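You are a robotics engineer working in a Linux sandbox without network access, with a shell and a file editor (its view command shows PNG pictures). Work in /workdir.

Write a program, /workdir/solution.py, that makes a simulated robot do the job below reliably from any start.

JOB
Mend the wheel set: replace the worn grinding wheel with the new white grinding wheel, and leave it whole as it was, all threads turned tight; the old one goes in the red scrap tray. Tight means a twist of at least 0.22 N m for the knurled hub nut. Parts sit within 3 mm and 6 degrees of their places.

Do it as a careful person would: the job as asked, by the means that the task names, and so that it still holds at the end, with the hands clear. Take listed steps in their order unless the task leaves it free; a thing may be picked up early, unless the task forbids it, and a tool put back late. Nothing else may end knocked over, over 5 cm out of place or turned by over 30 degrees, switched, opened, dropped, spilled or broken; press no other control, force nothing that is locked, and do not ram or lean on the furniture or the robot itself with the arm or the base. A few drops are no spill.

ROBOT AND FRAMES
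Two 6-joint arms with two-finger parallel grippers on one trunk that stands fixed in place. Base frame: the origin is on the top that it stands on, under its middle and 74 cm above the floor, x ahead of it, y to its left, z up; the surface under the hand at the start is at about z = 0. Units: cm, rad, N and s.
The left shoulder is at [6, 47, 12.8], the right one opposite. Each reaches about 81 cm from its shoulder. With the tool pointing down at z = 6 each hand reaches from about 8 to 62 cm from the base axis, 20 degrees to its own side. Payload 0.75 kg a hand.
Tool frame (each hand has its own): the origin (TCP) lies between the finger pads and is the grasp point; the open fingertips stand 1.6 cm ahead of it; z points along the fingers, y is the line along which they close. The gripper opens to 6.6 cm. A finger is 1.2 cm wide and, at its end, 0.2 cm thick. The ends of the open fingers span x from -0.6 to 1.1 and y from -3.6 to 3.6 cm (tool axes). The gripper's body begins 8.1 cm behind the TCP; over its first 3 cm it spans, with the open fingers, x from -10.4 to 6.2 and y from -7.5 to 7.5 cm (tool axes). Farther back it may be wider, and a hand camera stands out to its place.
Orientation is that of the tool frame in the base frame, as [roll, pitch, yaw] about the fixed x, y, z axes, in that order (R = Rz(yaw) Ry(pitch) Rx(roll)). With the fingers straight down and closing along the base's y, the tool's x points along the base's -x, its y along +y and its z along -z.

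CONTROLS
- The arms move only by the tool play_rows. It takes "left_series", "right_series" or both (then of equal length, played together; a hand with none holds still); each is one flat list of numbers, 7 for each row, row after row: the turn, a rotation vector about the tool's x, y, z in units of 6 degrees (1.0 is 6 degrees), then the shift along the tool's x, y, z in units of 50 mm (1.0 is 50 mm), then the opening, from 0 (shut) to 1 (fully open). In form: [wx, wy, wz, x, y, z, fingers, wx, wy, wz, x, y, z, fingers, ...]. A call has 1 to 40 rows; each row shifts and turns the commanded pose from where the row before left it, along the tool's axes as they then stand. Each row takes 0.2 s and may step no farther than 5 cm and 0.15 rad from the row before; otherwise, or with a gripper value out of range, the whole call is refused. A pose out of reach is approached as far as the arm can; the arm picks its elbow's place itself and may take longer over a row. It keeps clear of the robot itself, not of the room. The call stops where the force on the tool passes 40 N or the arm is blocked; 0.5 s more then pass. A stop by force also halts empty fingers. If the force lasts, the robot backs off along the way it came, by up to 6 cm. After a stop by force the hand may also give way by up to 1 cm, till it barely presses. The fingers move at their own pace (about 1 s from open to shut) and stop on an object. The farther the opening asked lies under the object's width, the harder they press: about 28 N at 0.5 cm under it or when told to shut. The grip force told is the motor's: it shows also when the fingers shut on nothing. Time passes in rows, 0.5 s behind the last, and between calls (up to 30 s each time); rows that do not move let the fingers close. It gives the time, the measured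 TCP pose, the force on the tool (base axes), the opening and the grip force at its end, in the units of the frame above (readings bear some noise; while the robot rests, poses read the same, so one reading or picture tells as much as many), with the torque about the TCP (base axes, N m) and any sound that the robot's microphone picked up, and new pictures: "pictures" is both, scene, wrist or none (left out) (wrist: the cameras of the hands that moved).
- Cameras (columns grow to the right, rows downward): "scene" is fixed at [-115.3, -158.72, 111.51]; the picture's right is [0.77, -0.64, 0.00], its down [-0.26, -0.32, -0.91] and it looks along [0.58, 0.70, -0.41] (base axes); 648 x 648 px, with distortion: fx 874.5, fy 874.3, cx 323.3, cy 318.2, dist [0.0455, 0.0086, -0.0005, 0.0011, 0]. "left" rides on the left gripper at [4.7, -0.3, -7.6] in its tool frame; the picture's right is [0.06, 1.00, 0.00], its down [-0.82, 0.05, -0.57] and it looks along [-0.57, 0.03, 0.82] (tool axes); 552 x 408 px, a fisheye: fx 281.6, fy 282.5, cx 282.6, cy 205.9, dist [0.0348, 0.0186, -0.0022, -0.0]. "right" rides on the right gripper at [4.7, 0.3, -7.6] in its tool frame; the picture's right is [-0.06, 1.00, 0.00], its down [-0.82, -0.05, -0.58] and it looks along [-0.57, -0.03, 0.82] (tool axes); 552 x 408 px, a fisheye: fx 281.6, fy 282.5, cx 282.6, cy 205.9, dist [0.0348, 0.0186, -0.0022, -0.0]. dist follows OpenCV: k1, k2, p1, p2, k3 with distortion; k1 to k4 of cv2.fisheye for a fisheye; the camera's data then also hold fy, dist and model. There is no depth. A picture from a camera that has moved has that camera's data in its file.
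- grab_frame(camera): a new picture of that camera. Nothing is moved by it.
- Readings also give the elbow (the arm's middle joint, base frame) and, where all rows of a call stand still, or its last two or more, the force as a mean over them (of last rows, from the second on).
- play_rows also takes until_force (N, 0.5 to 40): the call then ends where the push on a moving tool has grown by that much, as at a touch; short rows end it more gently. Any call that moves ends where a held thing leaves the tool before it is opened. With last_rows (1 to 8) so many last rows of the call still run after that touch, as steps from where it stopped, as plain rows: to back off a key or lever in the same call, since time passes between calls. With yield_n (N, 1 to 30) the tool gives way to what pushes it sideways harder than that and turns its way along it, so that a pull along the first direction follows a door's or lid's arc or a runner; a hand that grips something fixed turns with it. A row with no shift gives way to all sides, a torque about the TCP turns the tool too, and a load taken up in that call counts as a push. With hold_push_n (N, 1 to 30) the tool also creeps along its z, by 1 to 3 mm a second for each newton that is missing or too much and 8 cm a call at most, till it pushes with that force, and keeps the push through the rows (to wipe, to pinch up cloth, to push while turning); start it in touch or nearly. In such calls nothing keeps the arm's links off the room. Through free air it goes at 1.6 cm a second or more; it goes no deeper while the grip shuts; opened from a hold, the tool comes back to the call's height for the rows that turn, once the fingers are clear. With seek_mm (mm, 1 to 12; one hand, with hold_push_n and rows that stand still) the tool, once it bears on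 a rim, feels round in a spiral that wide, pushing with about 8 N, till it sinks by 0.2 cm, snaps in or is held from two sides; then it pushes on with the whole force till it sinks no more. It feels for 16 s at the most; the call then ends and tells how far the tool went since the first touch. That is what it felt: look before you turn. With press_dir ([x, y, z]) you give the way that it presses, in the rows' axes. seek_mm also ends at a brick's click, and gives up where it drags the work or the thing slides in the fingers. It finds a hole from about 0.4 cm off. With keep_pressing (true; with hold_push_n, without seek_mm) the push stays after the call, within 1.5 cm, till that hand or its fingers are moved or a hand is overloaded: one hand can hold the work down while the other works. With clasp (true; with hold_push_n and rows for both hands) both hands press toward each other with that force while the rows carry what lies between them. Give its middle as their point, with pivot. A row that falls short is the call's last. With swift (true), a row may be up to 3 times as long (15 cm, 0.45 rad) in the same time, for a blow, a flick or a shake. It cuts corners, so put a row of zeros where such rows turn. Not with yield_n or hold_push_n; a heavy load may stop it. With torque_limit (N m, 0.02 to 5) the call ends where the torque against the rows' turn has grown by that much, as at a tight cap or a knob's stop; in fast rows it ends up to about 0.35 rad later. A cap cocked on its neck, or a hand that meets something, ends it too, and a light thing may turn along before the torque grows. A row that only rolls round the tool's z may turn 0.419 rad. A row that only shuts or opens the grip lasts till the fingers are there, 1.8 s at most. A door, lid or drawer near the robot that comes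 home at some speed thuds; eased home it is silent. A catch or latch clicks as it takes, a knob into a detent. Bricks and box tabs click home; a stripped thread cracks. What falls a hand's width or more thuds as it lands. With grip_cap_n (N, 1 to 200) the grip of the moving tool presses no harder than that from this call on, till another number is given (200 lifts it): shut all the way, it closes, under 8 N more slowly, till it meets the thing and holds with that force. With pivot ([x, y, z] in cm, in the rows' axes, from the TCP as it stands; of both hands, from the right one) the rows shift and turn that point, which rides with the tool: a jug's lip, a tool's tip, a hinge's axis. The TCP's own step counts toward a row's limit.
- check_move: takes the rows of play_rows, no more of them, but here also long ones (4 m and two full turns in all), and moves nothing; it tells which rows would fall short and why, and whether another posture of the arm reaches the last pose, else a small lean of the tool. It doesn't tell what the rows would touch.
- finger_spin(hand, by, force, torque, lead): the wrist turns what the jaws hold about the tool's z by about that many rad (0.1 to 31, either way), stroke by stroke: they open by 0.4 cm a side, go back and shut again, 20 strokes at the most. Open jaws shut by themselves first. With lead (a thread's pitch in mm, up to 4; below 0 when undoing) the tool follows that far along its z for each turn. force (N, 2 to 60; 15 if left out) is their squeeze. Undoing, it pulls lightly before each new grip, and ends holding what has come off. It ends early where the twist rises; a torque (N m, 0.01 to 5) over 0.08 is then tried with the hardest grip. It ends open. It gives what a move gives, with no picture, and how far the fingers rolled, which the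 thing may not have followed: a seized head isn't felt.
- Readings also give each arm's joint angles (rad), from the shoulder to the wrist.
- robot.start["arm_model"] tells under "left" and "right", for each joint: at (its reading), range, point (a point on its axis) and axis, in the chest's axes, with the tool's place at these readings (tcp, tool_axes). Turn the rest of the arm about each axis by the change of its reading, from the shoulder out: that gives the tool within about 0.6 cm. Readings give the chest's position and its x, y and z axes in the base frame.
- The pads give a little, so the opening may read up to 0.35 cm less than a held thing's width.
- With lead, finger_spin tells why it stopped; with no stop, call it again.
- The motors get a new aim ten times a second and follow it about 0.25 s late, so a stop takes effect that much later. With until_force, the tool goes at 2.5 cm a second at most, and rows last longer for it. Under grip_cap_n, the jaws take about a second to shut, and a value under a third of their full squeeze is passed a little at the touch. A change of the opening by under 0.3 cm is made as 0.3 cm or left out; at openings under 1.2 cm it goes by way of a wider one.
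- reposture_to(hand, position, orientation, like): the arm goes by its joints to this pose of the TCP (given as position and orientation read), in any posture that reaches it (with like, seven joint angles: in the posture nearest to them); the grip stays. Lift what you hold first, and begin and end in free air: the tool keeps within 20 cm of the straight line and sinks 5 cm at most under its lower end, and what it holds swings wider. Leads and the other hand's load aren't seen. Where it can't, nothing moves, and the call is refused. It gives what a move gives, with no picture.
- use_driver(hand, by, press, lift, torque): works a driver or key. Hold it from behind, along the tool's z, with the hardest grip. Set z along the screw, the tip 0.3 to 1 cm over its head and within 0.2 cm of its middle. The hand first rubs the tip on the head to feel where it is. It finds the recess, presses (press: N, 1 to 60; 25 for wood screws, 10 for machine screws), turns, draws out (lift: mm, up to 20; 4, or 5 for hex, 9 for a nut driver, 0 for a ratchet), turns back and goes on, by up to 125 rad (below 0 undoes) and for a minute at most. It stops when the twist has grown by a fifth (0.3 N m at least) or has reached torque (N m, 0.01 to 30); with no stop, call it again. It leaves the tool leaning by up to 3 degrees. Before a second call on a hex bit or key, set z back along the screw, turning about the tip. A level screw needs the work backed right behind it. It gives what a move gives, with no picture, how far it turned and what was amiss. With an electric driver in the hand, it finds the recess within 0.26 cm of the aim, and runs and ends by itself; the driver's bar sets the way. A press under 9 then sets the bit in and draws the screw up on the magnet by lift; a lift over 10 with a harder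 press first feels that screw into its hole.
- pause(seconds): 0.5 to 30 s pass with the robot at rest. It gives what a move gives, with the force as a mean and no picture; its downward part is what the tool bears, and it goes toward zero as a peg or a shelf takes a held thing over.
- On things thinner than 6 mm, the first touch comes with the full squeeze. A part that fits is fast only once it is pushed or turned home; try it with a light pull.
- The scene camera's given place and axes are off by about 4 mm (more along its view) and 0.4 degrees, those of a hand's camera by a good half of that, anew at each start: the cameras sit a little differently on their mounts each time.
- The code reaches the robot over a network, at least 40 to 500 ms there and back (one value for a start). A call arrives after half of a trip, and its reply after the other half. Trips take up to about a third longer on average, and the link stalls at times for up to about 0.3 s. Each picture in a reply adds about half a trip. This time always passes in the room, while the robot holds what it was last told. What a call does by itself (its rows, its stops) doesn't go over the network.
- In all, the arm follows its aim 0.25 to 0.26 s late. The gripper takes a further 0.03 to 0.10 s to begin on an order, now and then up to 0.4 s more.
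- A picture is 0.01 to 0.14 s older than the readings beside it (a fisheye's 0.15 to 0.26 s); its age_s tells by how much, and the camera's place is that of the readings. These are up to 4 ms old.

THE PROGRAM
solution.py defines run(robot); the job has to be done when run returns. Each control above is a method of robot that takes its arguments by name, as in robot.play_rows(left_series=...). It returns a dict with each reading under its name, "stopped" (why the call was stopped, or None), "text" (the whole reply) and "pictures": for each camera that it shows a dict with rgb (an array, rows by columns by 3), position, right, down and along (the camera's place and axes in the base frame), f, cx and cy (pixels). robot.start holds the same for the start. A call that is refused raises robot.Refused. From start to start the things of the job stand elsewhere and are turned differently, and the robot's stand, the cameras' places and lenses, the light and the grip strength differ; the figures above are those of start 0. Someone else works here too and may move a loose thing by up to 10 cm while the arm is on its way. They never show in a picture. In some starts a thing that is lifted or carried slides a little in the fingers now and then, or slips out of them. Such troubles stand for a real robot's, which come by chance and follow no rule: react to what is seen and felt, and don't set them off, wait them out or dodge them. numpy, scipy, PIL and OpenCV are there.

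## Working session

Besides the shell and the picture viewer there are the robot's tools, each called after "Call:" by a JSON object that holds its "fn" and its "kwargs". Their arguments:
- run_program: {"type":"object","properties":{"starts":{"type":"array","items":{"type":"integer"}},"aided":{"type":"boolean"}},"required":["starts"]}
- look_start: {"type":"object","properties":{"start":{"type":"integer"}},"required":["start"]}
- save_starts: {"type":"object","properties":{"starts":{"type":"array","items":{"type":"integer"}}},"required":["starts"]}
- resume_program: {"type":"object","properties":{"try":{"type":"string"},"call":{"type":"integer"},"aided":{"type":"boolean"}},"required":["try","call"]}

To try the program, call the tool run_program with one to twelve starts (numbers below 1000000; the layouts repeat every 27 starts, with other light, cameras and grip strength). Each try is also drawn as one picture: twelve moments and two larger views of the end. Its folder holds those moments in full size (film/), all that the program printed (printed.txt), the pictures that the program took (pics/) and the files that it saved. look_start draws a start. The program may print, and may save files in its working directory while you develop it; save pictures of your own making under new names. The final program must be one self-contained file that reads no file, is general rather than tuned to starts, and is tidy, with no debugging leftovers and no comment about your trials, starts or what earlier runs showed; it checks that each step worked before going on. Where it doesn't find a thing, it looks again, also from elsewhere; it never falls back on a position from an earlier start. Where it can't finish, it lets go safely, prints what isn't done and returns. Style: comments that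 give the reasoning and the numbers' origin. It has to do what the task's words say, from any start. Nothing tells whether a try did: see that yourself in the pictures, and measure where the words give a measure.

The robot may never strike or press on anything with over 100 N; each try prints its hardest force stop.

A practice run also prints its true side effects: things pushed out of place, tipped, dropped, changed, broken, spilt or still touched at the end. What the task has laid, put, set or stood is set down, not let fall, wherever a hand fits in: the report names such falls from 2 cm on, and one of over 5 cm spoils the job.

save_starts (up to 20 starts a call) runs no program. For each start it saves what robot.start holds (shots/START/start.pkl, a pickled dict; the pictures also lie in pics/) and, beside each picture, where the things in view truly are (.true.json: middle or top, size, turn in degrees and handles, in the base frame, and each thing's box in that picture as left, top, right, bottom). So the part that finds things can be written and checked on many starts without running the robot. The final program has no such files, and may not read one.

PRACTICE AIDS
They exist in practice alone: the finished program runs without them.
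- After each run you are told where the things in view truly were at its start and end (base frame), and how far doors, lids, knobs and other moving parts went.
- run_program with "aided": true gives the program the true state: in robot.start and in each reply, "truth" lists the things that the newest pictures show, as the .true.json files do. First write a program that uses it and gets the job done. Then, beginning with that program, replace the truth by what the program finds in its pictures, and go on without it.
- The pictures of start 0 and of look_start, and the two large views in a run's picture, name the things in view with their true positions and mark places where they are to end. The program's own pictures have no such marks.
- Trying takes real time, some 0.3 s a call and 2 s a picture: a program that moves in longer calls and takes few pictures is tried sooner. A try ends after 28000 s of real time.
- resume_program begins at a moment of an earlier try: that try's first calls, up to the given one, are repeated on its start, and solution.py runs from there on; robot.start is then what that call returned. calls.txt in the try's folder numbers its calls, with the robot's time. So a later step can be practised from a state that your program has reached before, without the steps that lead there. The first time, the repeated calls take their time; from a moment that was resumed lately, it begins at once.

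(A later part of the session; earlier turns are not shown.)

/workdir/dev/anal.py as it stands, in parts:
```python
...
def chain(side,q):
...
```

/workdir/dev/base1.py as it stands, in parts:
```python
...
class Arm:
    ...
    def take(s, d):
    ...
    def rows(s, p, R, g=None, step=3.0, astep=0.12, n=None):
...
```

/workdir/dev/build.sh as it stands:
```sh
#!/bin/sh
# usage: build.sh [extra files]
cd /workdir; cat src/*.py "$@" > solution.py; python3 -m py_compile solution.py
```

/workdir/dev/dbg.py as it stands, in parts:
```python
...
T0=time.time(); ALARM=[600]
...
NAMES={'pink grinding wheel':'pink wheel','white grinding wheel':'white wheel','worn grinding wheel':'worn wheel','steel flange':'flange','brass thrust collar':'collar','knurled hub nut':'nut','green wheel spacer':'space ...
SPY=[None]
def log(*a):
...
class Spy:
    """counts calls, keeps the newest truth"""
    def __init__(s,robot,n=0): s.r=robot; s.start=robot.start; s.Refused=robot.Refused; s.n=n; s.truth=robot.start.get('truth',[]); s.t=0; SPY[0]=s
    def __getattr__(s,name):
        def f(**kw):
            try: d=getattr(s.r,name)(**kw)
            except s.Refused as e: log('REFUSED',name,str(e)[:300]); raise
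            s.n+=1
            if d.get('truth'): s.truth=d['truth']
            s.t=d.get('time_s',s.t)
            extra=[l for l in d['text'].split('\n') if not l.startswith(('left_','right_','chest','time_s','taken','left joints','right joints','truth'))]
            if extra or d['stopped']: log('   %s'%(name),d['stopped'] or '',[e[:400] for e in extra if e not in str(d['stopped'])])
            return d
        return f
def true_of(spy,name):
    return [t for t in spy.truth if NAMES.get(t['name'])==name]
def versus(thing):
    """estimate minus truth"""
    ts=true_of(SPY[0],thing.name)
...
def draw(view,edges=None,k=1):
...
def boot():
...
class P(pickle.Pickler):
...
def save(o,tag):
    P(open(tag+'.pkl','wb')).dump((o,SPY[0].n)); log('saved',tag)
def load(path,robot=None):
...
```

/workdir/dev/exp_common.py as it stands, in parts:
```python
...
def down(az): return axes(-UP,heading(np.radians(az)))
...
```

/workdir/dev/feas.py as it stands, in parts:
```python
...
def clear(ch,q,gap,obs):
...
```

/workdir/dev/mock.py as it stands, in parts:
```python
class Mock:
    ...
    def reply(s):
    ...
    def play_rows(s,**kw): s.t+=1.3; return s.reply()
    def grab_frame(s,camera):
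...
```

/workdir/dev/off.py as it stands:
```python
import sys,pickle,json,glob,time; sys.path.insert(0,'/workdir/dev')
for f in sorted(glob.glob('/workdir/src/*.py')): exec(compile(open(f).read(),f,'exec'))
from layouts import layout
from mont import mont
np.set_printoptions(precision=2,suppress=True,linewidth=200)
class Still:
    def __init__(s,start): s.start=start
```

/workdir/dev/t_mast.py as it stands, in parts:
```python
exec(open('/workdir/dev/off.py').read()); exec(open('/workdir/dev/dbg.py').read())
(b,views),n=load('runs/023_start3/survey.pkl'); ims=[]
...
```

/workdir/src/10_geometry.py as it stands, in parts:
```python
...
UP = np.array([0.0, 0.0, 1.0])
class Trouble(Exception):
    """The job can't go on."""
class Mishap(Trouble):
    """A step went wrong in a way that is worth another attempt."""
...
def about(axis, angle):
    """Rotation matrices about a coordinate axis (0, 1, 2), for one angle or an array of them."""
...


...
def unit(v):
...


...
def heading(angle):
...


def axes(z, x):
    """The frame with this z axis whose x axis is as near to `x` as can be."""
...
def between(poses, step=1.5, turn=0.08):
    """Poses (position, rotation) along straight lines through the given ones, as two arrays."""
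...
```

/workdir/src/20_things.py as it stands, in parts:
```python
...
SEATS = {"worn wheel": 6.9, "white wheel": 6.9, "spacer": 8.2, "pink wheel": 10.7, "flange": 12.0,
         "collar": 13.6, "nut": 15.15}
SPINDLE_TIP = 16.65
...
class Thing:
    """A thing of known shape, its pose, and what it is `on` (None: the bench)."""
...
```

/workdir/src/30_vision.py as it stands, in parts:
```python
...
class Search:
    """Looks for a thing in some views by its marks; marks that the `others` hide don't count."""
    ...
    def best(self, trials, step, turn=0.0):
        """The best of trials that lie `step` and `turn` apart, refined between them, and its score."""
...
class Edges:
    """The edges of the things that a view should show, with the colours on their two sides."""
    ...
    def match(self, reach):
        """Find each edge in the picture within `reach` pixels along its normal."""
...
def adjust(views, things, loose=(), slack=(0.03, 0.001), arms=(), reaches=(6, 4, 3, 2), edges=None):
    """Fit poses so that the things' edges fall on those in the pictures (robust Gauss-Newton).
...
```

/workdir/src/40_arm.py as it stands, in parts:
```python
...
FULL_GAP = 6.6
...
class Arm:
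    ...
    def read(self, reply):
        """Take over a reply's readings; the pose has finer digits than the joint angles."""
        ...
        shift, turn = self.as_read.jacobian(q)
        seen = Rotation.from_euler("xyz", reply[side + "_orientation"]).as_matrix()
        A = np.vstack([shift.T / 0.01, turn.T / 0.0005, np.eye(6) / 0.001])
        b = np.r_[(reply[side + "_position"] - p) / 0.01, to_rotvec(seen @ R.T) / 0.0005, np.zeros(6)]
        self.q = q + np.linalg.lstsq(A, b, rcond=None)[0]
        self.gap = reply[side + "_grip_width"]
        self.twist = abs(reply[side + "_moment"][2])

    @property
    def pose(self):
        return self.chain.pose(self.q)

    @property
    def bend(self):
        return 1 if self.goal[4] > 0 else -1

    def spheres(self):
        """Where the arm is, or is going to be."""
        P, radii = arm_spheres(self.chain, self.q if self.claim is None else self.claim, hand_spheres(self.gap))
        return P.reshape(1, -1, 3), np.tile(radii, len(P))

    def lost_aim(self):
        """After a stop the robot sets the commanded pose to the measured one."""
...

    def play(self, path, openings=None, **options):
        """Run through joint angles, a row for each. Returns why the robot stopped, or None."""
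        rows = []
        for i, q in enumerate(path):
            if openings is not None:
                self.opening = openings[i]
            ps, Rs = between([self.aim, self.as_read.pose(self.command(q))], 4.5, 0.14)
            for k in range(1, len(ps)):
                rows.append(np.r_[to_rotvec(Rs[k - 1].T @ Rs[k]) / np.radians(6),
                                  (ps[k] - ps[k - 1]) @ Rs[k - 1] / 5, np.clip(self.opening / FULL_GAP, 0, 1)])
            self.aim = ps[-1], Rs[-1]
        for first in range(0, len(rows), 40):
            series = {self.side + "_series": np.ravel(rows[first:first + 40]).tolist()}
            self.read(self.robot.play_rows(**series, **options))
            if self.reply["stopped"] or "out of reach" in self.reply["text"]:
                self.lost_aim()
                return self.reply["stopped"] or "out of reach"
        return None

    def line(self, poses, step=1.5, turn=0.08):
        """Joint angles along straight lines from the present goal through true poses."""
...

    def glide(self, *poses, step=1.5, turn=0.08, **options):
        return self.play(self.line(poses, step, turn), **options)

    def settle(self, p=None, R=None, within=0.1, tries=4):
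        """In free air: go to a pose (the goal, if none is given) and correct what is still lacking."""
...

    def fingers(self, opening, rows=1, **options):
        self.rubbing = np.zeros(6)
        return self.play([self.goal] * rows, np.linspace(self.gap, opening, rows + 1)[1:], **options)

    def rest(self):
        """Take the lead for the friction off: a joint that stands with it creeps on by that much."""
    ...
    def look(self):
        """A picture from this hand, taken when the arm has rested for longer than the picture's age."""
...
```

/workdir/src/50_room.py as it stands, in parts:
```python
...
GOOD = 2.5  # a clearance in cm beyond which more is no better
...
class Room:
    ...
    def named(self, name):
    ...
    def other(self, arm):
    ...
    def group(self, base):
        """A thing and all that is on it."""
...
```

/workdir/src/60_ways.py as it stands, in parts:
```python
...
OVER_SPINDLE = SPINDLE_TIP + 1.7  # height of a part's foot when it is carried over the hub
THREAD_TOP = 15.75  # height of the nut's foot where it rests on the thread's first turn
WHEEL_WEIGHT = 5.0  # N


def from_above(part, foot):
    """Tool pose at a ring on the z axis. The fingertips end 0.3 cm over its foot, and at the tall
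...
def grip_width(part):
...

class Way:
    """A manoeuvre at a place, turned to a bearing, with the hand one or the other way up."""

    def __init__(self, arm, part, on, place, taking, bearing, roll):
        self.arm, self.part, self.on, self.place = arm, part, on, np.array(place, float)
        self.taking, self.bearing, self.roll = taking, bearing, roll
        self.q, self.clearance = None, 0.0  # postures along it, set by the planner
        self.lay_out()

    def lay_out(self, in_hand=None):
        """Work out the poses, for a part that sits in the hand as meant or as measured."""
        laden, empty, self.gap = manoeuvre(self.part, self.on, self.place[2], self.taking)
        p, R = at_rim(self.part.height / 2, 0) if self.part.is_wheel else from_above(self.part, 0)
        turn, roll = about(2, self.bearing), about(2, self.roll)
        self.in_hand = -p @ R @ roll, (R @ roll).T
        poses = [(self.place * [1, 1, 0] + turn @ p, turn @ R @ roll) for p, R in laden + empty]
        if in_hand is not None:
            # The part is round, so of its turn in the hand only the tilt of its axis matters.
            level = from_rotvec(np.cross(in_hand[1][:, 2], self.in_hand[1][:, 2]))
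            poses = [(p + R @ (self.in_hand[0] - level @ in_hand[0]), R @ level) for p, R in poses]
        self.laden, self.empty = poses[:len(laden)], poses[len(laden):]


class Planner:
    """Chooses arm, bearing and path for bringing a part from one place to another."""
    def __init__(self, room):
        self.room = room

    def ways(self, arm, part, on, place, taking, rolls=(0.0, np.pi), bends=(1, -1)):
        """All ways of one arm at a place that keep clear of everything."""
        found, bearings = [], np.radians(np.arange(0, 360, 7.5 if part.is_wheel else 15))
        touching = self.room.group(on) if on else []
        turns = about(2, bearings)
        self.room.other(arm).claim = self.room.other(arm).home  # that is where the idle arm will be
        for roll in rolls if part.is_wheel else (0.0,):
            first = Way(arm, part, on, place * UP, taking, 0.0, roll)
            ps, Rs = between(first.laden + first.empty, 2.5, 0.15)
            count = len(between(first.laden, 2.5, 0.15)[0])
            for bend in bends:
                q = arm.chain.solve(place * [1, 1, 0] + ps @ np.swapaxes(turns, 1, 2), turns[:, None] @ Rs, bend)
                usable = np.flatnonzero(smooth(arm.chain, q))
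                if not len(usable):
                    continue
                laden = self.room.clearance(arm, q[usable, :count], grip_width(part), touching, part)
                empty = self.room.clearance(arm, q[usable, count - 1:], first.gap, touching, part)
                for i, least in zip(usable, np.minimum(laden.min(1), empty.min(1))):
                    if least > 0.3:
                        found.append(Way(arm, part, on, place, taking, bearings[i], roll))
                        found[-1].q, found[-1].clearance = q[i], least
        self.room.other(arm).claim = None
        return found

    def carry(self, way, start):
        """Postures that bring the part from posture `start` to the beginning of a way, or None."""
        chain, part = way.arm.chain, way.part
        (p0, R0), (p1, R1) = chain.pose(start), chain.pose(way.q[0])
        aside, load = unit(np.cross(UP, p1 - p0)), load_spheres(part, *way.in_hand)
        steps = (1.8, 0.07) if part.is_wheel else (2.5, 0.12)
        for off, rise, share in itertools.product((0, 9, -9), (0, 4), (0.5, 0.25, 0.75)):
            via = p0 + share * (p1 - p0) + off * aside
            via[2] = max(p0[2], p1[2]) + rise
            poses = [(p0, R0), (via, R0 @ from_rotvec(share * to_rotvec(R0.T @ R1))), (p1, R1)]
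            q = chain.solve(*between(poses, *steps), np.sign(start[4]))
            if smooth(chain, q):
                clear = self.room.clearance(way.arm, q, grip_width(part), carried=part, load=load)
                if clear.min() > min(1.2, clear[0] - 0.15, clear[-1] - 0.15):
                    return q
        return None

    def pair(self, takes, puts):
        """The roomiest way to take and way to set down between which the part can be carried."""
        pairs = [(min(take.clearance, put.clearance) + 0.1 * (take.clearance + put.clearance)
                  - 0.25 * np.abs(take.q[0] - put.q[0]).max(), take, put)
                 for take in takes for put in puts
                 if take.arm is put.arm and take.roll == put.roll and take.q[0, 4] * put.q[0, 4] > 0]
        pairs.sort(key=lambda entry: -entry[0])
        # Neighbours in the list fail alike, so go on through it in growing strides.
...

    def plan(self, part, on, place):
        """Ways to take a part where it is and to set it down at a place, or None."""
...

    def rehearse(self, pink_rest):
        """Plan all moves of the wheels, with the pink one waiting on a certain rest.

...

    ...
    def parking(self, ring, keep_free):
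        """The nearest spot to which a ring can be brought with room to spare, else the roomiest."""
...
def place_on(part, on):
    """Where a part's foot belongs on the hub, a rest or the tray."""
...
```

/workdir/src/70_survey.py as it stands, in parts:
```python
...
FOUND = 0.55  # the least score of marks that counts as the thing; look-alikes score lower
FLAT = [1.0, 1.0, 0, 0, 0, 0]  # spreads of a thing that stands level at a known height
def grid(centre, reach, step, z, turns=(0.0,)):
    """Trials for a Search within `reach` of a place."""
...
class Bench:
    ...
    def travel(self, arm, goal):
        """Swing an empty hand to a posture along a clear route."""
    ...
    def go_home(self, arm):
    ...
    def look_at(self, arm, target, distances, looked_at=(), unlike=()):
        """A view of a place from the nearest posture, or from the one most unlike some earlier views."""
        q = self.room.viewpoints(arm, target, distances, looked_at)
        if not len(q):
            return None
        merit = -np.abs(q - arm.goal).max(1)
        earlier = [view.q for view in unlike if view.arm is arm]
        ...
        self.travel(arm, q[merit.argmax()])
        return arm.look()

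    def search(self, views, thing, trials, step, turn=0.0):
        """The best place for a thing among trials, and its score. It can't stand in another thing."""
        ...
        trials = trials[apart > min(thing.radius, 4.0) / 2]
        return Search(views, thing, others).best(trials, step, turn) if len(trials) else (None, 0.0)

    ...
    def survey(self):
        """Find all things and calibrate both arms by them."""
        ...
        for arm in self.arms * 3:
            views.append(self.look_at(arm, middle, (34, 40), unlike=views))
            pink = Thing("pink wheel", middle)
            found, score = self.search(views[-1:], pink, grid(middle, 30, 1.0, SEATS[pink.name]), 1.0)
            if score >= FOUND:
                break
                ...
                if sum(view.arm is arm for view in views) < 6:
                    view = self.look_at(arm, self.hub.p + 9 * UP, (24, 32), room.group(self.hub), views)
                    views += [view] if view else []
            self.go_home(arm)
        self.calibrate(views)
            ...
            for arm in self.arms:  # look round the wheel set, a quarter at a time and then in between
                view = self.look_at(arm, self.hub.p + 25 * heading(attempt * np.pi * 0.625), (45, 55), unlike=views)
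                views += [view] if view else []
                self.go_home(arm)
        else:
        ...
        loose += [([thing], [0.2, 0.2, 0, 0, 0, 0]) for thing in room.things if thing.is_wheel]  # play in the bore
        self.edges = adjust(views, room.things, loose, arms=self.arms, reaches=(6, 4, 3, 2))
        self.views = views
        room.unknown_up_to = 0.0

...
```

```bash
cd /workdir; cp -r src old/src_b; python3 - <<'E'
import re
def sub(f,a,b,n=1):
    s=open(f).read(); assert s.count(a)>=1,(f,a); open(f,'w').write(s.replace(a,b) if n==0 else s.replace(a,b,n))
f='src/40_arm.py'
sub(f,'''    def spheres(self):
''','''    @property
    def lag(self):
        """How far the hand is from its goal."""
        return self.pose[0] - self.chain.pose(self.goal)[0]

    def spheres(self):
''')
sub(f,'''            series = {self.side + "_series": np.ravel(rows[first:first + 40]).tolist()}
            self.read(self.robot.play_rows(**series, **options))
            if self.reply["stopped"] or "out of reach" in self.reply["text"]:
                self.lost_aim()
                return self.reply["stopped"] or "out of reach"
        return None
''','''            stopped = self.send(rows[first:first + 40])
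            if stopped:
                return stopped
        return None

    def send(self, rows, **options):
        self.read(self.robot.play_rows(**{self.side + "_series": np.ravel(rows).tolist()}, **options))
        stopped = self.reply["stopped"] or ("out of reach" if "out of reach" in self.reply["text"] else None)
        if stopped:
            self.lost_aim()
        return stopped

    def roll(self, to, **options):
        """Turn the last joint alone, till the tool's angle about its z is `to`."""
        turn = to - self.chain.sign * self.goal[5]
        count = int(abs(turn) / 0.4) + 1
        self.aim = self.aim[0], self.aim[1] @ about(2, turn)
        self.goal = np.r_[self.goal[:5], self.chain.sign * to]
        return self.send([[0, 0, turn / count / np.radians(6), 0, 0, 0, self.opening / FULL_GAP]] * count, **options)
''')
sub(f,'def play(self, path, openings=None, **options):','def play(self, path, openings=None):')
sub(f,'''    def glide(self, *poses, step=1.5, turn=0.08, **options):
        return self.play(self.line(poses, step, turn), **options)
''','''    def glide(self, *poses, step=1.5, turn=0.08):
        return self.play(self.line(poses, step, turn))

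    def ease(self, *poses, step=0.4):
        """Move slowly where something may be in the way. Returns whether the hand got there.

        The force reading is mostly friction, so a block is told by the lag: 1.5 mm in free air,
        and 4.5 mm under a push of about 15 N."""
        stopped = self.glide(*poses, step=step, turn=0.025)
        return not stopped and abs(self.lag[2]) < 0.45 and np.linalg.norm(self.lag) < 0.8
''')
sub(f,'''    def fingers(self, opening, rows=1, **options):
        self.rubbing = np.zeros(6)
        return self.play([self.goal] * rows, np.linspace(self.gap, opening, rows + 1)[1:], **options)
''','''    def fingers(self, opening, rows=1):
        self.rubbing = np.zeros(6)
        return self.play([self.goal] * rows, np.linspace(self.gap, opening, rows + 1)[1:])
''')
f='src/60_ways.py'
sub(f,'''        self.room = room

    def ways(''','''        self.room = room

    def clearance(self, arm, *arguments, **options):
        """Clearances with the idle arm at home, which is where it will be."""
        idle = self.room.other(arm)
        idle.claim = idle.home
        found = self.room.clearance(arm, *arguments, **options)
        idle.claim = None
        return found

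    def ways(''')
sub(f,'''        self.room.other(arm).claim = self.room.other(arm).home  # that is where the idle arm will be
''','')
sub(f,'''        self.room.other(arm).claim = None
''','')
sub(f,'''                laden = self.room.clearance(arm, q[usable, :count], grip_width(part), touching, part)
                empty = self.room.clearance(arm, q[usable, count - 1:], first.gap, touching, part)
''','''                laden = self.clearance(arm, q[usable, :count], grip_width(part), touching, part)
                empty = self.clearance(arm, q[usable, count - 1:], first.gap, touching, part)
                if threaded(part, on):  # the hand turns all the way round there
                    empty = np.minimum(empty, self.clearance(arm, q[usable, count - 1], FULL_GAP, touching).min())
''')
sub(f,'clear = self.room.clearance(way.arm, q,','clear = self.clearance(way.arm, q,')
sub(f,'''class Way:
''','''def threaded(part, on):
    return part.name == "nut" and on is not None and on.name == "hub"


class Way:
''')
sub(f,'''                  - 0.25 * np.abs(take.q[0] - put.q[0]).max(), take, put)
''','''                  - 0.25 * np.abs(take.q[0] - put.q[0]).max() - 0.05 * np.abs(take.q[-1] - take.arm.goal).max(),
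                  take, put)
''')
sub(f,'''    def rehearse(self''','''    def onward(self, take, on, place):
        """A way to set down the part that was taken, from where the hand now is, or None."""
        arm = take.arm
        here = Way(arm, take.part, take.on, take.place, True, take.bearing, take.roll)
        here.q, here.clearance = arm.goal[None], GOOD
        ways = self.pair([here], self.ways(arm, take.part, on, place, False, (take.roll,), (arm.bend,)))
        return ways and ways[1]

    def rehearse(self''')
f='src/70_survey.py'
sub(f,'''        self.edges = adjust(views, room.things, loose, arms=self.arms, reaches=(6, 4, 3, 2))
        self.views = views
''','''        adjust(views, room.things, loose, arms=self.arms)
''')
sub(f,'''            views.append(self.look_at(arm, middle, (34, 40), unlike=views))
            pink = Thing("pink wheel", middle)
            found, score = self.search(views[-1:], pink, grid(middle, 30, 1.0, SEATS[pink.name]), 1.0)
''','''            views += self.look_at(arm, middle, (34, 40), unlike=views)
            pink = Thing("pink wheel", middle)
            found, score = self.search(views[-1:], pink, grid(middle, 30, 1.0, SEATS[pink.name]), 1.0)
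''')
sub(f,'''                    view = self.look_at(arm, self.hub.p + 9 * UP, (24, 32), room.group(self.hub), views)
                    views += [view] if view else []
''','''                    views += self.look_at(arm, self.hub.p + 9 * UP, (24, 32), room.group(self.hub), views)
''')
sub(f,'''                view = self.look_at(arm, self.hub.p + 25 * heading(attempt * np.pi * 0.625), (45, 55), unlike=views)
                views += [view] if view else []
''','''                views += self.look_at(arm, self.hub.p + 25 * heading(attempt * np.pi * 0.625), (45, 55), unlike=views)
''')
sub(f,'''        """A view of a place from the nearest posture, or from the one most unlike some earlier views."""''',
'''        """A list of one view of a place, or of none if the arm has no posture for it.

        It is taken from the nearest posture, or from the one most unlike some earlier views."""''')
sub(f,'''        if not len(q):
            return None
''','''        if not len(q):
            return []
''')
sub(f,'''        return arm.look()
''','''        return [arm.look()]
''')
sub(f,'''        return Search(views, thing, others).best(trials, step, turn) if len(trials) else (None, 0.0)''',
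'''        return Search(views, thing, others).best(trials, step, turn) if views and len(trials) else (None, 0.0)''')
E
cat > src/80_handling.py <<'E'


# ---------------------------------------------------------------- moving a part

STROKE = 2.85  # the last joint's range each way, less a margin
TIGHT = 0.5  # N m as read: twice what is asked, since the reading includes up to 0.1 of friction


def tilt_of(thing):
    return np.degrees(np.arccos(min(1.0, thing.R[2, 2])))


class Handler(Bench):
    """Takes parts and sets them down. A step that fails brings the hand back into free air
    and raises a Mishap."""

    def __init__(self, robot):
        super().__init__(robot)
        self.planner = Planner(self.room)

    def refind(self, thing, views, reach=13.0):
        """Follow a thing that may have been shifted. Returns whether the views show it."""
        turn = 0.2 if thing.name == "tray" else 0.0
        step = min(thing.radius / 5, 1.5)
        trials = grid(thing.p, reach, step, thing.p[2], np.unique(turn * np.arange(-4, 5)))
        found, score = self.search(views, thing, trials, step, turn)
        if score < FOUND:
            return False
        thing.p, thing.R = found[:3], about(2, found[3]) @ thing.R
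        adjust(views, self.room.things, [([thing], FLAT[:5] + [turn / 2])])
        return True

    def check_grip(self, arm):
        """Make sure that the part is still between the fingers, and note where that puts it."""
        part, (p, R) = arm.held, arm.pose
        part.p, part.R = p + R @ arm.in_hand[0], R @ arm.in_hand[1]
        if abs(arm.gap - grip_width(part)) > 0.45:
            arm.held, arm.weight = None, 0.0
            raise Mishap(f"the {part.name} is not in the fingers")

    def measure_grip(self, arm, views):
        """See how the part sits in the fingers, since it shifts there as it is gripped and carried."""
        self.check_grip(arm)
        part, (p, R) = arm.held, arm.pose
        if part.is_wheel:
            trials = grid(np.zeros(3), 3.0, 0.5, 0)
            trials[:, :3] = part.p + trials[:, :3] @ part.R.T
            found, score = self.search(views, part, trials, 0.5)
            if score < FOUND:
                raise Mishap(f"the {part.name} does not show in the fingers")
            part.p = found[:3]
            adjust(views, self.room.things, [([part], [0.5, 0.5, 0.2, 0.05, 0.05, 0])], slack=(0.15, 0.004))
        else:
            adjust(views, self.room.things, [([part], [0.4, 0.4, 0.3, 0.08, 0.08, 0])], reaches=(20, 12, 8, 5, 3))
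        arm.in_hand = R.T @ (part.p - p), R.T @ part.R

    def pick_up(self, way):
        """Take a part and lift it clear. Returns False, with nothing touched, if it has been shifted."""
        arm, part = way.arm, way.part
        self.go_home(self.room.other(arm))
        self.travel(arm, way.q[-1])
        if part.on is not self.hub:
            if not self.refind(part, [arm.look()]):
                raise Mishap(f"the {part.name} is not where it was")
            if np.linalg.norm(part.p - way.place) > 1.0:
                return False
        way.place = part.p
        way.lay_out()
        self.reach_in(way)
        if threaded(part, part.on):
            self.unscrew(way)
        self.lift(way)
        return True

    def reach_in(self, way):
        arm, (p, R) = way.arm, way.laden[-1]
        if way.gap < FULL_GAP:
            arm.fingers(way.gap)
        # Stop short first: beside a wheel's rim, or with the fingertips just over a ring. Then put
        # the tips in by only so much that a finger which lands on the part doesn't press hard.
        before = way.empty[0] if way.part.is_wheel else (p + (way.part.height + 0.3) * UP, R)
        entered = before[0] + 1.5 * unit(p - before[0]), before[1]
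        arm.settle(*before)
        if not (arm.ease(entered) and arm.ease((p, R), step=0.6)):
            arm.glide(*way.empty, step=0.8)
            raise Mishap(f"the fingers did not get round the {way.part.name}")
        arm.settle()

    def lift(self, way):
        arm, part = way.arm, way.part
        if part.is_wheel and part.on is not self.hub:
            arm.weight = 0.3 * WHEEL_WEIGHT  # the lower finger tips the wheel up as it closes
            arm.fingers(1.5, rows=5)
        arm.fingers(0.0)
        arm.held, arm.in_hand = part, way.in_hand
        if abs(arm.gap - grip_width(part)) < 0.45:
            arm.weight = WHEEL_WEIGHT if part.is_wheel else 0.0
            # A short pull first, and then one of 4 cm at a time, shows a jam before it is forced.
            ps, Rs = between(way.laden[::-1], 0.4, 0.02)
            poses = list(zip(ps, Rs))[1:]
            stages = np.unique(np.r_[0, 2, np.arange(8, len(poses) - 3, 10), len(poses)])
            if all(arm.ease(*poses[first:last]) and abs(arm.gap - grip_width(part)) < 0.45
                   for first, last in zip(stages, stages[1:])):
                part.on = None
                return self.check_grip(arm)
            if abs(arm.gap - grip_width(part)) > 0.45:
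                arm.held, arm.weight = None, 0.0
                arm.glide(*way.laden[:1])
                raise Mishap(f"the {part.name} slipped out of the fingers")
            arm.ease(*way.laden[1:])
        self.let_go(way)
        raise Mishap(f"the {part.name} did not come up")

    def let_go(self, way):
        """Open the fingers, at a wheel so slowly that the lower one lets it down, and draw back."""
        arm = way.arm
        arm.held, arm.weight = None, 0.4 * arm.weight
        arm.fingers(way.gap, rows=int(1.5 * (way.gap - arm.gap)) + 1 if way.part.is_wheel else 1)
        arm.weight = 0.0
        if way.part.is_wheel:
            arm.glide(*way.empty[:-1], step=0.45, turn=0.04)
        arm.glide(way.empty[-1])

    def watch(self, way):
        """Views of the part in the fingers and of its place. A hand sees a ring that it holds from
        above, but a wheel only edge on, so there the other hand has to look."""
        arm, part = way.arm, way.part
        if not part.is_wheel:
            return [arm.look()]
        arm.rest()
        arm.claim = way.q
        try:
            return self.look_at(self.room.other(arm), part.p - 3 * UP, (26, 34, 42), [part] + self.room.group(way.on))
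        finally:
            arm.claim = None

    def carry(self, take, on, place):
        """Bring the held part over its place, following a rest or tray that has been shifted.

        Returns the way to set it down and the views taken there."""
        arm, part = take.arm, take.part
        for _ in range(4):
            self.go_home(self.room.other(arm))
            way = self.planner.onward(take, on, place)
            if way is None:
                raise Mishap(f"no way was found to carry the {part.name} to its place")
            stopped = arm.play(self.planner.carry(way, arm.goal))
            self.check_grip(arm)
            if stopped:
                raise Mishap(f"the {arm.side} arm was stopped: {stopped}")
            arm.settle()
            self.check_grip(arm)
            views = self.watch(way)
            self.measure_grip(arm, views)
            if on is not None and on is not self.hub:
                if not self.refind(on, views):
                    raise Mishap(f"the {on.name} is not where it was")
                place = place_on(part, on)
            if np.linalg.norm(place - way.place) < 1.5:
                way.place = place
                return way, views
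        raise Mishap(f"the {on.name} does not stay in its place")

    def lower(self, way, views):
        """Bring the held part down to its seat. Where it catches, lift it and try a little to one side."""
        arm, part, place = way.arm, way.part, way.place
        for attempt in range(7):
            way.place = place + (0.25 if attempt > 1 else 0.0) * heading(2.5 * attempt)
            way.lay_out(arm.in_hand)
            if self.descend(way):
                return
            arm.ease(way.laden[0])
            self.check_grip(arm)
            arm.settle()
            self.measure_grip(arm, [views[0].arm.look()])
        raise Mishap(f"the {part.name} does not go down to its seat")

    def descend(self, way):
        arm, part, (top, _), (p, R) = way.arm, way.part, way.laden[0], way.laden[-1]
        # On the spindle a part can catch on the tip and on the shoulder under the thread.
        stops = [top - (OVER_SPINDLE - foot) * UP for foot in (SPINDLE_TIP - 0.8, 14.1) if way.on is self.hub]
        stops = [stop for stop in stops if stop[2] > p[2] + 0.3]
        arm.settle(stops[0] + 1.6 * UP if stops else p + 1.6 * UP, R)
        for stop in stops + [p]:
            self.check_grip(arm)
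            if stop is p and way.on is not self.hub:
                arm.weight *= 0.6  # the wheel's far side is borne from here on
            if arm.ease((stop, R), step=0.3 if arm.pose[0][2] - stop[2] < 2 else 0.5):
                continue
            if not threaded(part, way.on):
                return False
            # The nut has only 1 mm of play; turning it back and forth shakes it off the tip's chamfer.
            spin = arm.chain.sign * arm.goal[5]
            arm.roll(spin - 1.2 * np.sign(spin))
            arm.roll(spin)
            if arm.lag[2] > 0.4:
                return False
        self.check_grip(arm)
        return True

    def set_down(self, take, on, place):
        """Carry the held part to its place, set it down there and see that it stays."""
        way, views = self.carry(take, on, place)
        arm, part, place = way.arm, way.part, way.place
        self.lower(way, views)
        part.p, part.R, part.on = place, np.eye(3), on
        if threaded(part, on):
            arm.held = None
            self.screw_on(way)
            part.p = place = self.hub.p + SEATS["nut"] * UP
        self.let_go(way)
        if not self.refind(part, [views[0].arm.look()], reach=4.0):
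            raise Mishap(f"the {part.name} does not show at its place")
        if np.linalg.norm(part.p - place) > {None: 2.5, "hub": 0.5, "rest": 1.0, "tray": 3.5}[on and on.name]:
            raise Mishap(f"the {part.name} is not on its seat")
        if on is self.hub:
            part.p = place

    def grip_nut(self, arm, spin):
        """Take a new grip on the nut with the wrist turned to an end of its range."""
        arm.fingers(6.2)
        arm.roll(spin)
        # At this height the fingers have the nut wherever it is on its 6 mm of thread.
        p = self.hub.p + from_above(Thing("nut", UP), SEATS["nut"])[0]
        arm.settle(p, axes(-UP, arm.pose[1][:, 0]))
        arm.fingers(0.0)

    def unscrew(self, way):
        """The nut has 4 to 4.6 turns of thread; six strokes make 5.4 turns."""
        arm = way.arm
        spin = arm.chain.sign * arm.goal[5]
        for _ in range(6):
            self.grip_nut(arm, STROKE)
            arm.roll(-STROKE)
        arm.fingers(FULL_GAP)
        arm.roll(spin)
        way.place = way.part.p = place_on(way.part, self.hub)
        way.lay_out()
        arm.settle(*way.laden[-1])

    def screw_on(self, way):
        """Run the nut down under a light push, and tighten it in small steps."""
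        arm, turned = way.arm, 0.0
        spin = arm.chain.sign * arm.goal[5]
        for _ in range(9):
            self.grip_nut(arm, -STROKE)
            p, R = arm.chain.pose(arm.goal)
            arm.glide((p - 0.25 * UP, R))
            snug = arm.roll(STROKE, torque_limit=0.3)
            turned += (arm.chain.sign * arm.q[5] + STROKE) / (2 * np.pi)
            twist = 0.0
            while snug and twist < TIGHT and arm.chain.sign * arm.goal[5] < STROKE and snug is not None:
                arm.roll(arm.chain.sign * arm.goal[5] + 0.06)
                twist = max(twist, arm.twist)
            if twist > 0.35:
                break
        arm.fingers(FULL_GAP)
        arm.roll(spin)
        self.turned, self.twist = turned, twist
E
cat > src/90_job.py <<'E'


# ---------------------------------------------------------------- the job

class Job(Handler):
    def prepare(self):
        self.survey()
        room = self.room
        self.tray = room.named("tray")[0]
        rests = [rest for rest in room.named("rest") if room.group(rest) == [rest]]
        (least, swept), self.rest = max(((self.planner.rehearse(rest), rest) for rest in rests), key=lambda entry: entry[0][0])
        if not least:
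            raise Trouble("the wheels cannot be moved without touching something")
        self.keep_free = np.vstack([swept, np.r_[self.rest.p + 2 * UP, 7.8]])
        self.steps = [("nut", None), ("collar", None), ("flange", None), ("pink wheel", self.rest), ("spacer", None), ("worn wheel", self.tray)]
        self.steps += [(name, self.hub) for name in ("white wheel", "spacer", "pink wheel", "flange", "collar", "nut")]

    def bring(self, part, on):
        for attempt in range(3):
            place = place_on(part, on) if on else self.planner.parking(part, self.keep_free)
            ways = place is not None and self.planner.plan(part, on, place)
            if not ways:
                raise Trouble(f"no way was found to move the {part.name}")
            if self.pick_up(ways[0]):
                return self.set_down(ways[0], on, place)
        raise Trouble("moved")
E
cat > dev/r_job.py <<'E'

def wrapm(cls,name,before=None,after=None):
    f=getattr(cls,name)
    def g(s,*a,**k):
        if before: before(s,*a,**k)
        r=f(s,*a,**k)
        if after: after(s,r,*a,**k)
        return r
    setattr(cls,name,g)
SHIFT=[np.zeros(3)]; LAST={}; NP=[0]
def fresh():
    if SPY[0].aided: SPY[0].grab_frame(camera='scene')
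def vs(thing):
    ts=true_of(SPY[0],thing.name)
    if not ts: return '%s %s (no truth)'%(thing.name,thing.p)
    c=thing.p+thing.R[:,2]*(thing.height/2 if thing.name!='rest' else 2.3)-SHIFT[0]; t=min(ts,key=lambda t:np.linalg.norm(np.array(t['centre'])[:2]-c[:2]))
    return '%s %s err %s tilt %.1f/%s true %s'%(thing.name,thing.p,c-t['centre'],tilt_of(thing),t.get('tilt'),t['centre'])
def shot(tag,views,things):
    for v in views:
        e=Edges(v,things); e.match(2); e.miss=((e.target-e.uv)*e.normal).sum(1); e.weight=e.score*(np.abs(e.miss)<1.2)
        NP[0]+=1; cv2.imwrite('v%02d_%s.jpg'%(NP[0],tag.replace(' ','')),draw(v,e))
        pickle.dump((v.picture,v.q,v.arm.side,v.arm.gap,[(t.name,t.p,t.R) for t in things],SPY[0].truth),open('v%02d.pkl'%NP[0],'wb'))
def hooks():
    wrapm(Bench,'search',after=lambda s,r,views,thing,*a:log('  search',thing.name,len(views),r[0],round(r[1],2)))
    wrapm(Arm,'ease',after=lambda s,r,*a,**k:log('  ease',s.side,r,'z %.2f'%s.pose[0][2],'lag',s.lag,'gap',s.gap))
    wrapm(Arm,'roll',after=lambda s,r,to,**k:log('  roll %.2f -> %.2f'%(to,s.chain.sign*s.q[5]),'twist',s.twist,'lag',s.lag,'gap',s.gap))
    wrapm(Handler,'refind',after=lambda s,r,t,views,**k:(log('  refind',r,vs(t)),shot('refind '+t.name,views,s.room.things)))
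    wrapm(Handler,'measure_grip',after=lambda s,r,arm,views:(log('  grip',arm.in_hand[0],np.degrees(arm.in_hand[1][:,2]),vs(arm.held),'slack',views[0].slack[:3]),shot('grip '+arm.held.name,views,s.room.things)))
    wrapm(Handler,'pick_up',before=lambda s,w:log('PICK',w.part.name,w.arm.side,'bearing %.0f roll %.0f clear %.1f'%(np.degrees(w.bearing),np.degrees(w.roll),w.clearance),w.q[-1]))
    wrapm(Handler,'lower',before=lambda s,w,v:log('LOWER',w.part.name,w.place,'bearing %.0f clear %.1f'%(np.degrees(w.bearing),w.clearance),w.q[-1]))
    wrapm(Handler,'screw_on',after=lambda s,r,w:log('SCREWED',s.turned,s.twist))
def run(robot):
    boot(); ALARM[0]=2400; hooks()
    if RESUME:
        spy=Spy(robot); (job,SHIFT[0]),spy.n=load(RESUME,spy)
    else:
        spy=Spy(robot); job=Job(spy)
    try:
        if not RESUME:
            job.prepare()
            t=true_of(spy,'nut')
            if t: SHIFT[0]=(job.hub.p-t[0]['centre'])*[1,1,0]
            log('SHIFT',SHIFT[0],'cpu',time.process_time())
        while job.steps:
            save((job,SHIFT[0]),'s%02d'%(12-len(job.steps)))
            name,on=job.steps[0]; job.bring(job.room.named(name)[0],on); job.steps.pop(0)
        for a in job.arms: job.go_home(a)
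    except Exception: log(traceback.format_exc())
    log('END cpu',time.process_time(),'wall',time.time()-T0)
RESUME=None
E
python3 - <<'E'
f='/workdir/dev/dbg.py'; s=open(f).read()
s=s.replace("s.t=0; SPY[0]=s","s.t=0; SPY[0]=s; s.aided='truth' in robot.start; s.last={}")
s=s.replace("            if d.get('truth'): s.truth=d['truth']\n","""            if d.get('truth'):
                s.truth=d['truth']
                for t in s.truth:
                    if 'centre' not in t: continue
                    old=s.last.setdefault(t['name'],[]); c=np.array(t['centre'])
                    if t['name']!='wheel rest': del old[:-1]
                    if not old or min(np.linalg.norm(c-o) for o in old)>0.25:
                        if old and (t['name'] not in NAMES or NAMES[t['name']] in('rest','tray','leaflet') or c[2]<5): log('      TRUTH',t['name'],old[-1],'->',c,t.get('tilt'))
                        old.append(c)
""")
s=s.replace("P(open(tag+'.pkl','wb')).dump((o,SPY[0].n)); log('saved',tag)","f=open(tag+'.pkl','wb'); P(f).dump((o,SPY[0].n)); f.close(); log('saved',tag)")
open(f,'w').write(s)
E
sh dev/build.sh dev/dbg.py dev/r_job.py; export OMP_NUM_THREADS=1 OPENBLAS_NUM_THREADS=1; timeout 300 python3 dev/t_plan.py 0 3; cat runs/023_start0/calls.txt | tail -5
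```

```text
 0 rests [1.42 1.04] | nu:r1.7/2.5[128:34,-2] co:l2.5/2.5[130:22,17] fl:r2.5/2.5[108:0,-20] pi:l2.5/2.5(67,105) sp:l2.5/2.5[97:38,25] wo:r2.1/2.5(225,172) wh:l1.4/2.2(135,97) sp:l2.5/2.5 pi:l2.5/2.5(105,67) fl:r2.0/2.5 co:l2.0/2.5 nu:r2.0/1.7 21s
 3 rests [1.82 2.13] | FAIL nut 17s
48 78.2 s play_rows
49 78.4 s grab_frame
50 81.1 s reposture_to
51 83.7 s reposture_to
52 103.0 s grab_frame
```

```bash
cd /workdir; python3 - <<'E'
def sub(f,a,b,n=1):
    s=open(f).read(); assert s.count(a)>=1,(f,a); open(f,'w').write(s.replace(a,b) if n==0 else s.replace(a,b,n))
f='src/60_ways.py'
sub(f,'''                    empty = np.minimum(empty, self.clearance(arm, q[usable, count - 1], FULL_GAP, touching).min())
''','''                    spun = [np.r_[q[usable[0], count - 1, :5], spin] for spin in np.linspace(-STROKE, STROKE, 24)]
                    empty = np.minimum(empty, self.clearance(arm, spun, FULL_GAP, touching).min())
''')
sub(f,'''WHEEL_WEIGHT = 5.0  # N
''','''WHEEL_WEIGHT = 5.0  # N
STROKE = 2.85  # the last joint's range each way, less a margin
''')
sub('src/80_handling.py','''STROKE = 2.85  # the last joint's range each way, less a margin
''','')
E
sh dev/build.sh dev/dbg.py dev/r_job.py; export OMP_NUM_THREADS=1 OPENBLAS_NUM_THREADS=1; timeout 300 python3 dev/t_plan.py 0 3 &  timeout 300 python3 dev/t_plan.py 17 5; wait
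```

```text
17 rests [2.31 2.41] | nu:r2.1/2.2[133:28,4] co:r2.5/2.5[134:12,-13] fl:l2.5/2.5[100:6,22] pi:r2.4/2.5(277,322) sp:l2.5/2.2[93:-2,24] wo:l2.2/2.5(127,195) wh:r2.5/1.8(270,292) sp:l2.2/2.5 pi:r2.5/2.5(322,345) fl:l2.0/2.5 co:r2.0/2.5 nu:r2.0/2.1 19s
 0 rests [1.42 1.04] | nu:r2.1/2.5[128:34,-2] co:l2.5/2.5[130:22,17] fl:r2.5/2.5[108:0,-20] pi:l2.5/2.5(67,105) sp:l2.5/2.5[97:38,25] wo:r2.1/2.5(225,172) wh:l1.4/2.2(135,97) sp:l2.5/2.5 pi:l2.5/2.5(105,67) fl:r2.0/2.5 co:l2.0/2.5 nu:r2.0/2.1 20s
 5 rests [1.83 0.  ] | nu:l2.1/2.1[112:12,-6] co:l2.5/2.5[121:34,7] fl:l2.5/2.5[75:36,0] pi:l2.5/2.5(67,75) FAIL spacer 15s
 3 rests [1.82 2.13] | nu:l2.1/2.5[159:2,14] co:r2.5/2.5[145:10,-13] fl:l2.5/2.4[102:2,22] pi:r2.1/2.5(277,322) sp:r2.5/2.5[86:-2,-23] wo:l2.4/2.5(14,29) wh:r2.5/2.4(322,345) sp:r2.5/2.5 pi:r2.5/2.5(322,337) fl:l2.0/2.5 co:r2.0/2.5 nu:l2.0/2.1 18s
```

Call:
{"fn": "run_program", "kwargs": {"starts": [0,3], "aided": true}}

```text
start 0: the program ran to its end; ended at 623 s after 381 calls; force stops 0; side effects: none; picture: runs/024_start0/film.png
truly, at the start (base frame, cm): white grinding wheel middle [6.0, 18.5, 4.1], turned -85.0 degrees; pink grinding wheel middle [18.0, -2.5, 11.4], turned -90.0 degrees; steel flange middle [18.0, -2.5, 12.8], turned -90.0 degrees; brass thrust collar middle [18.0, -2.5, 14.4], turned -90.0 degrees; knurled hub nut middle [18.0, -2.5, 16.2], turned -90.0 degrees; worn grinding wheel middle [18.0, -2.5, 7.6], turned -90.0 degrees; scrap top [23.5, -22.7, 0.4], turned -57.0 degrees; wheel rest middle [33.0, 13.5, 2.3], turned -90.0 degrees; red scrap tray middle [23.5, -22.7, 1.5], turned -57.0 degrees; leaflet middle [50.5, -7.2, 13.3], turned -89.0 degrees; wheel rest middle [19.0,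 28.5, 2.3], turned -90.0 degrees; wheel rest middle [6.0, 18.5, 2.3], turned -110.0 degrees
truly, at the end (base frame, cm): white grinding wheel middle [18.0, -2.5, 7.6], turned -132.0 degrees; green wheel spacer middle [18.0, -2.5, 9.5], turned 150.0 degrees; pink grinding wheel middle [32.9, 14.0, 4.1], turned -53.0 degrees; steel flange middle [-2.1, -12.4, 0.8], turned -45.0 degrees; brass thrust collar middle [22.0, 17.5, 0.8], turned -120.0 degrees; knurled hub nut middle [34.1, -2.3, 1.0], turned 26.0 degrees; worn grinding wheel middle [20.6, -22.8, 1.1], turned -141.0 degrees; scrap top [23.5, -22.7, 0.4], turned -57.0 degrees; red scrap tray middle [23.5, -22.7, 1.5], turned -57.0 degrees; wheel rest middle [33.0, 13.6, 2.3], turned -90.0 degrees; wheel rest middle [6.0, 18.5, 2.3], turned -110.0 degrees; leaflet middle [50.5, -7.2, 13.3], turned -89.0 degrees; wheel rest middle [19.0, 28.5, 2.3], turned -90.0 degrees; work gloves middle [58.3, 40.3, 1.3], turned -78.0 degrees

start 3: the program ran to its end; ended at 492 s after 274 calls; force stops 0; side effects: none; picture: runs/024_start3/film.png
truly, at the start (base frame, cm): white grinding wheel middle [25.9, -11.7, 4.1], turned 122.0 degrees; pink grinding wheel middle [12.0, 2.5, 11.4], turned 90.0 degrees; steel flange middle [12.0, 2.5, 12.8], turned 90.0 degrees; brass thrust collar middle [12.0, 2.5, 14.4], turned 90.0 degrees; knurled hub nut middle [12.0, 2.5, 16.2], turned 90.0 degrees; worn grinding wheel middle [12.0, 2.5, 7.6], turned 90.0 degrees; scrap top [20.4, 22.1, 0.4], turned 94.0 degrees; red scrap tray middle [20.4, 22.1, 1.5], turned 94.0 degrees; wheel rest middle [11.0, -28.5, 2.3], turned 90.0 degrees
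truly, at the end (base frame, cm): white grinding wheel middle [25.7, -11.6, 4.1], turned 121.0 degrees; green wheel spacer middle [3.8, 22.4, 1.3], turned 15.0 degrees; pink grinding wheel middle [11.2, -28.7, 4.1], turned 135.0 degrees; steel flange middle [-6.1, 12.4, 0.8], turned 29.0 degrees; brass thrust collar middle [12.0, -13.6, 0.8], turned 135.0 degrees; knurled hub nut middle [1.9, 14.1, 1.0], turned -162.0 degrees; worn grinding wheel middle [22.7, 23.6, 1.1], turned 106.0 degrees; scrap top [20.5, 22.1, 0.4], turned 94.0 degrees; wheel rest middle [25.9, -11.7, 2.3], turned 97.0 degrees; red scrap tray middle [20.5, 22.1, 1.5], turned 94.0 degrees; wheel rest middle [11.0, -28.5, 2.3], turned 90.0 degrees; wheel rest middle [-3.0, -13.5, 2.3], turned 90.0 degrees
```

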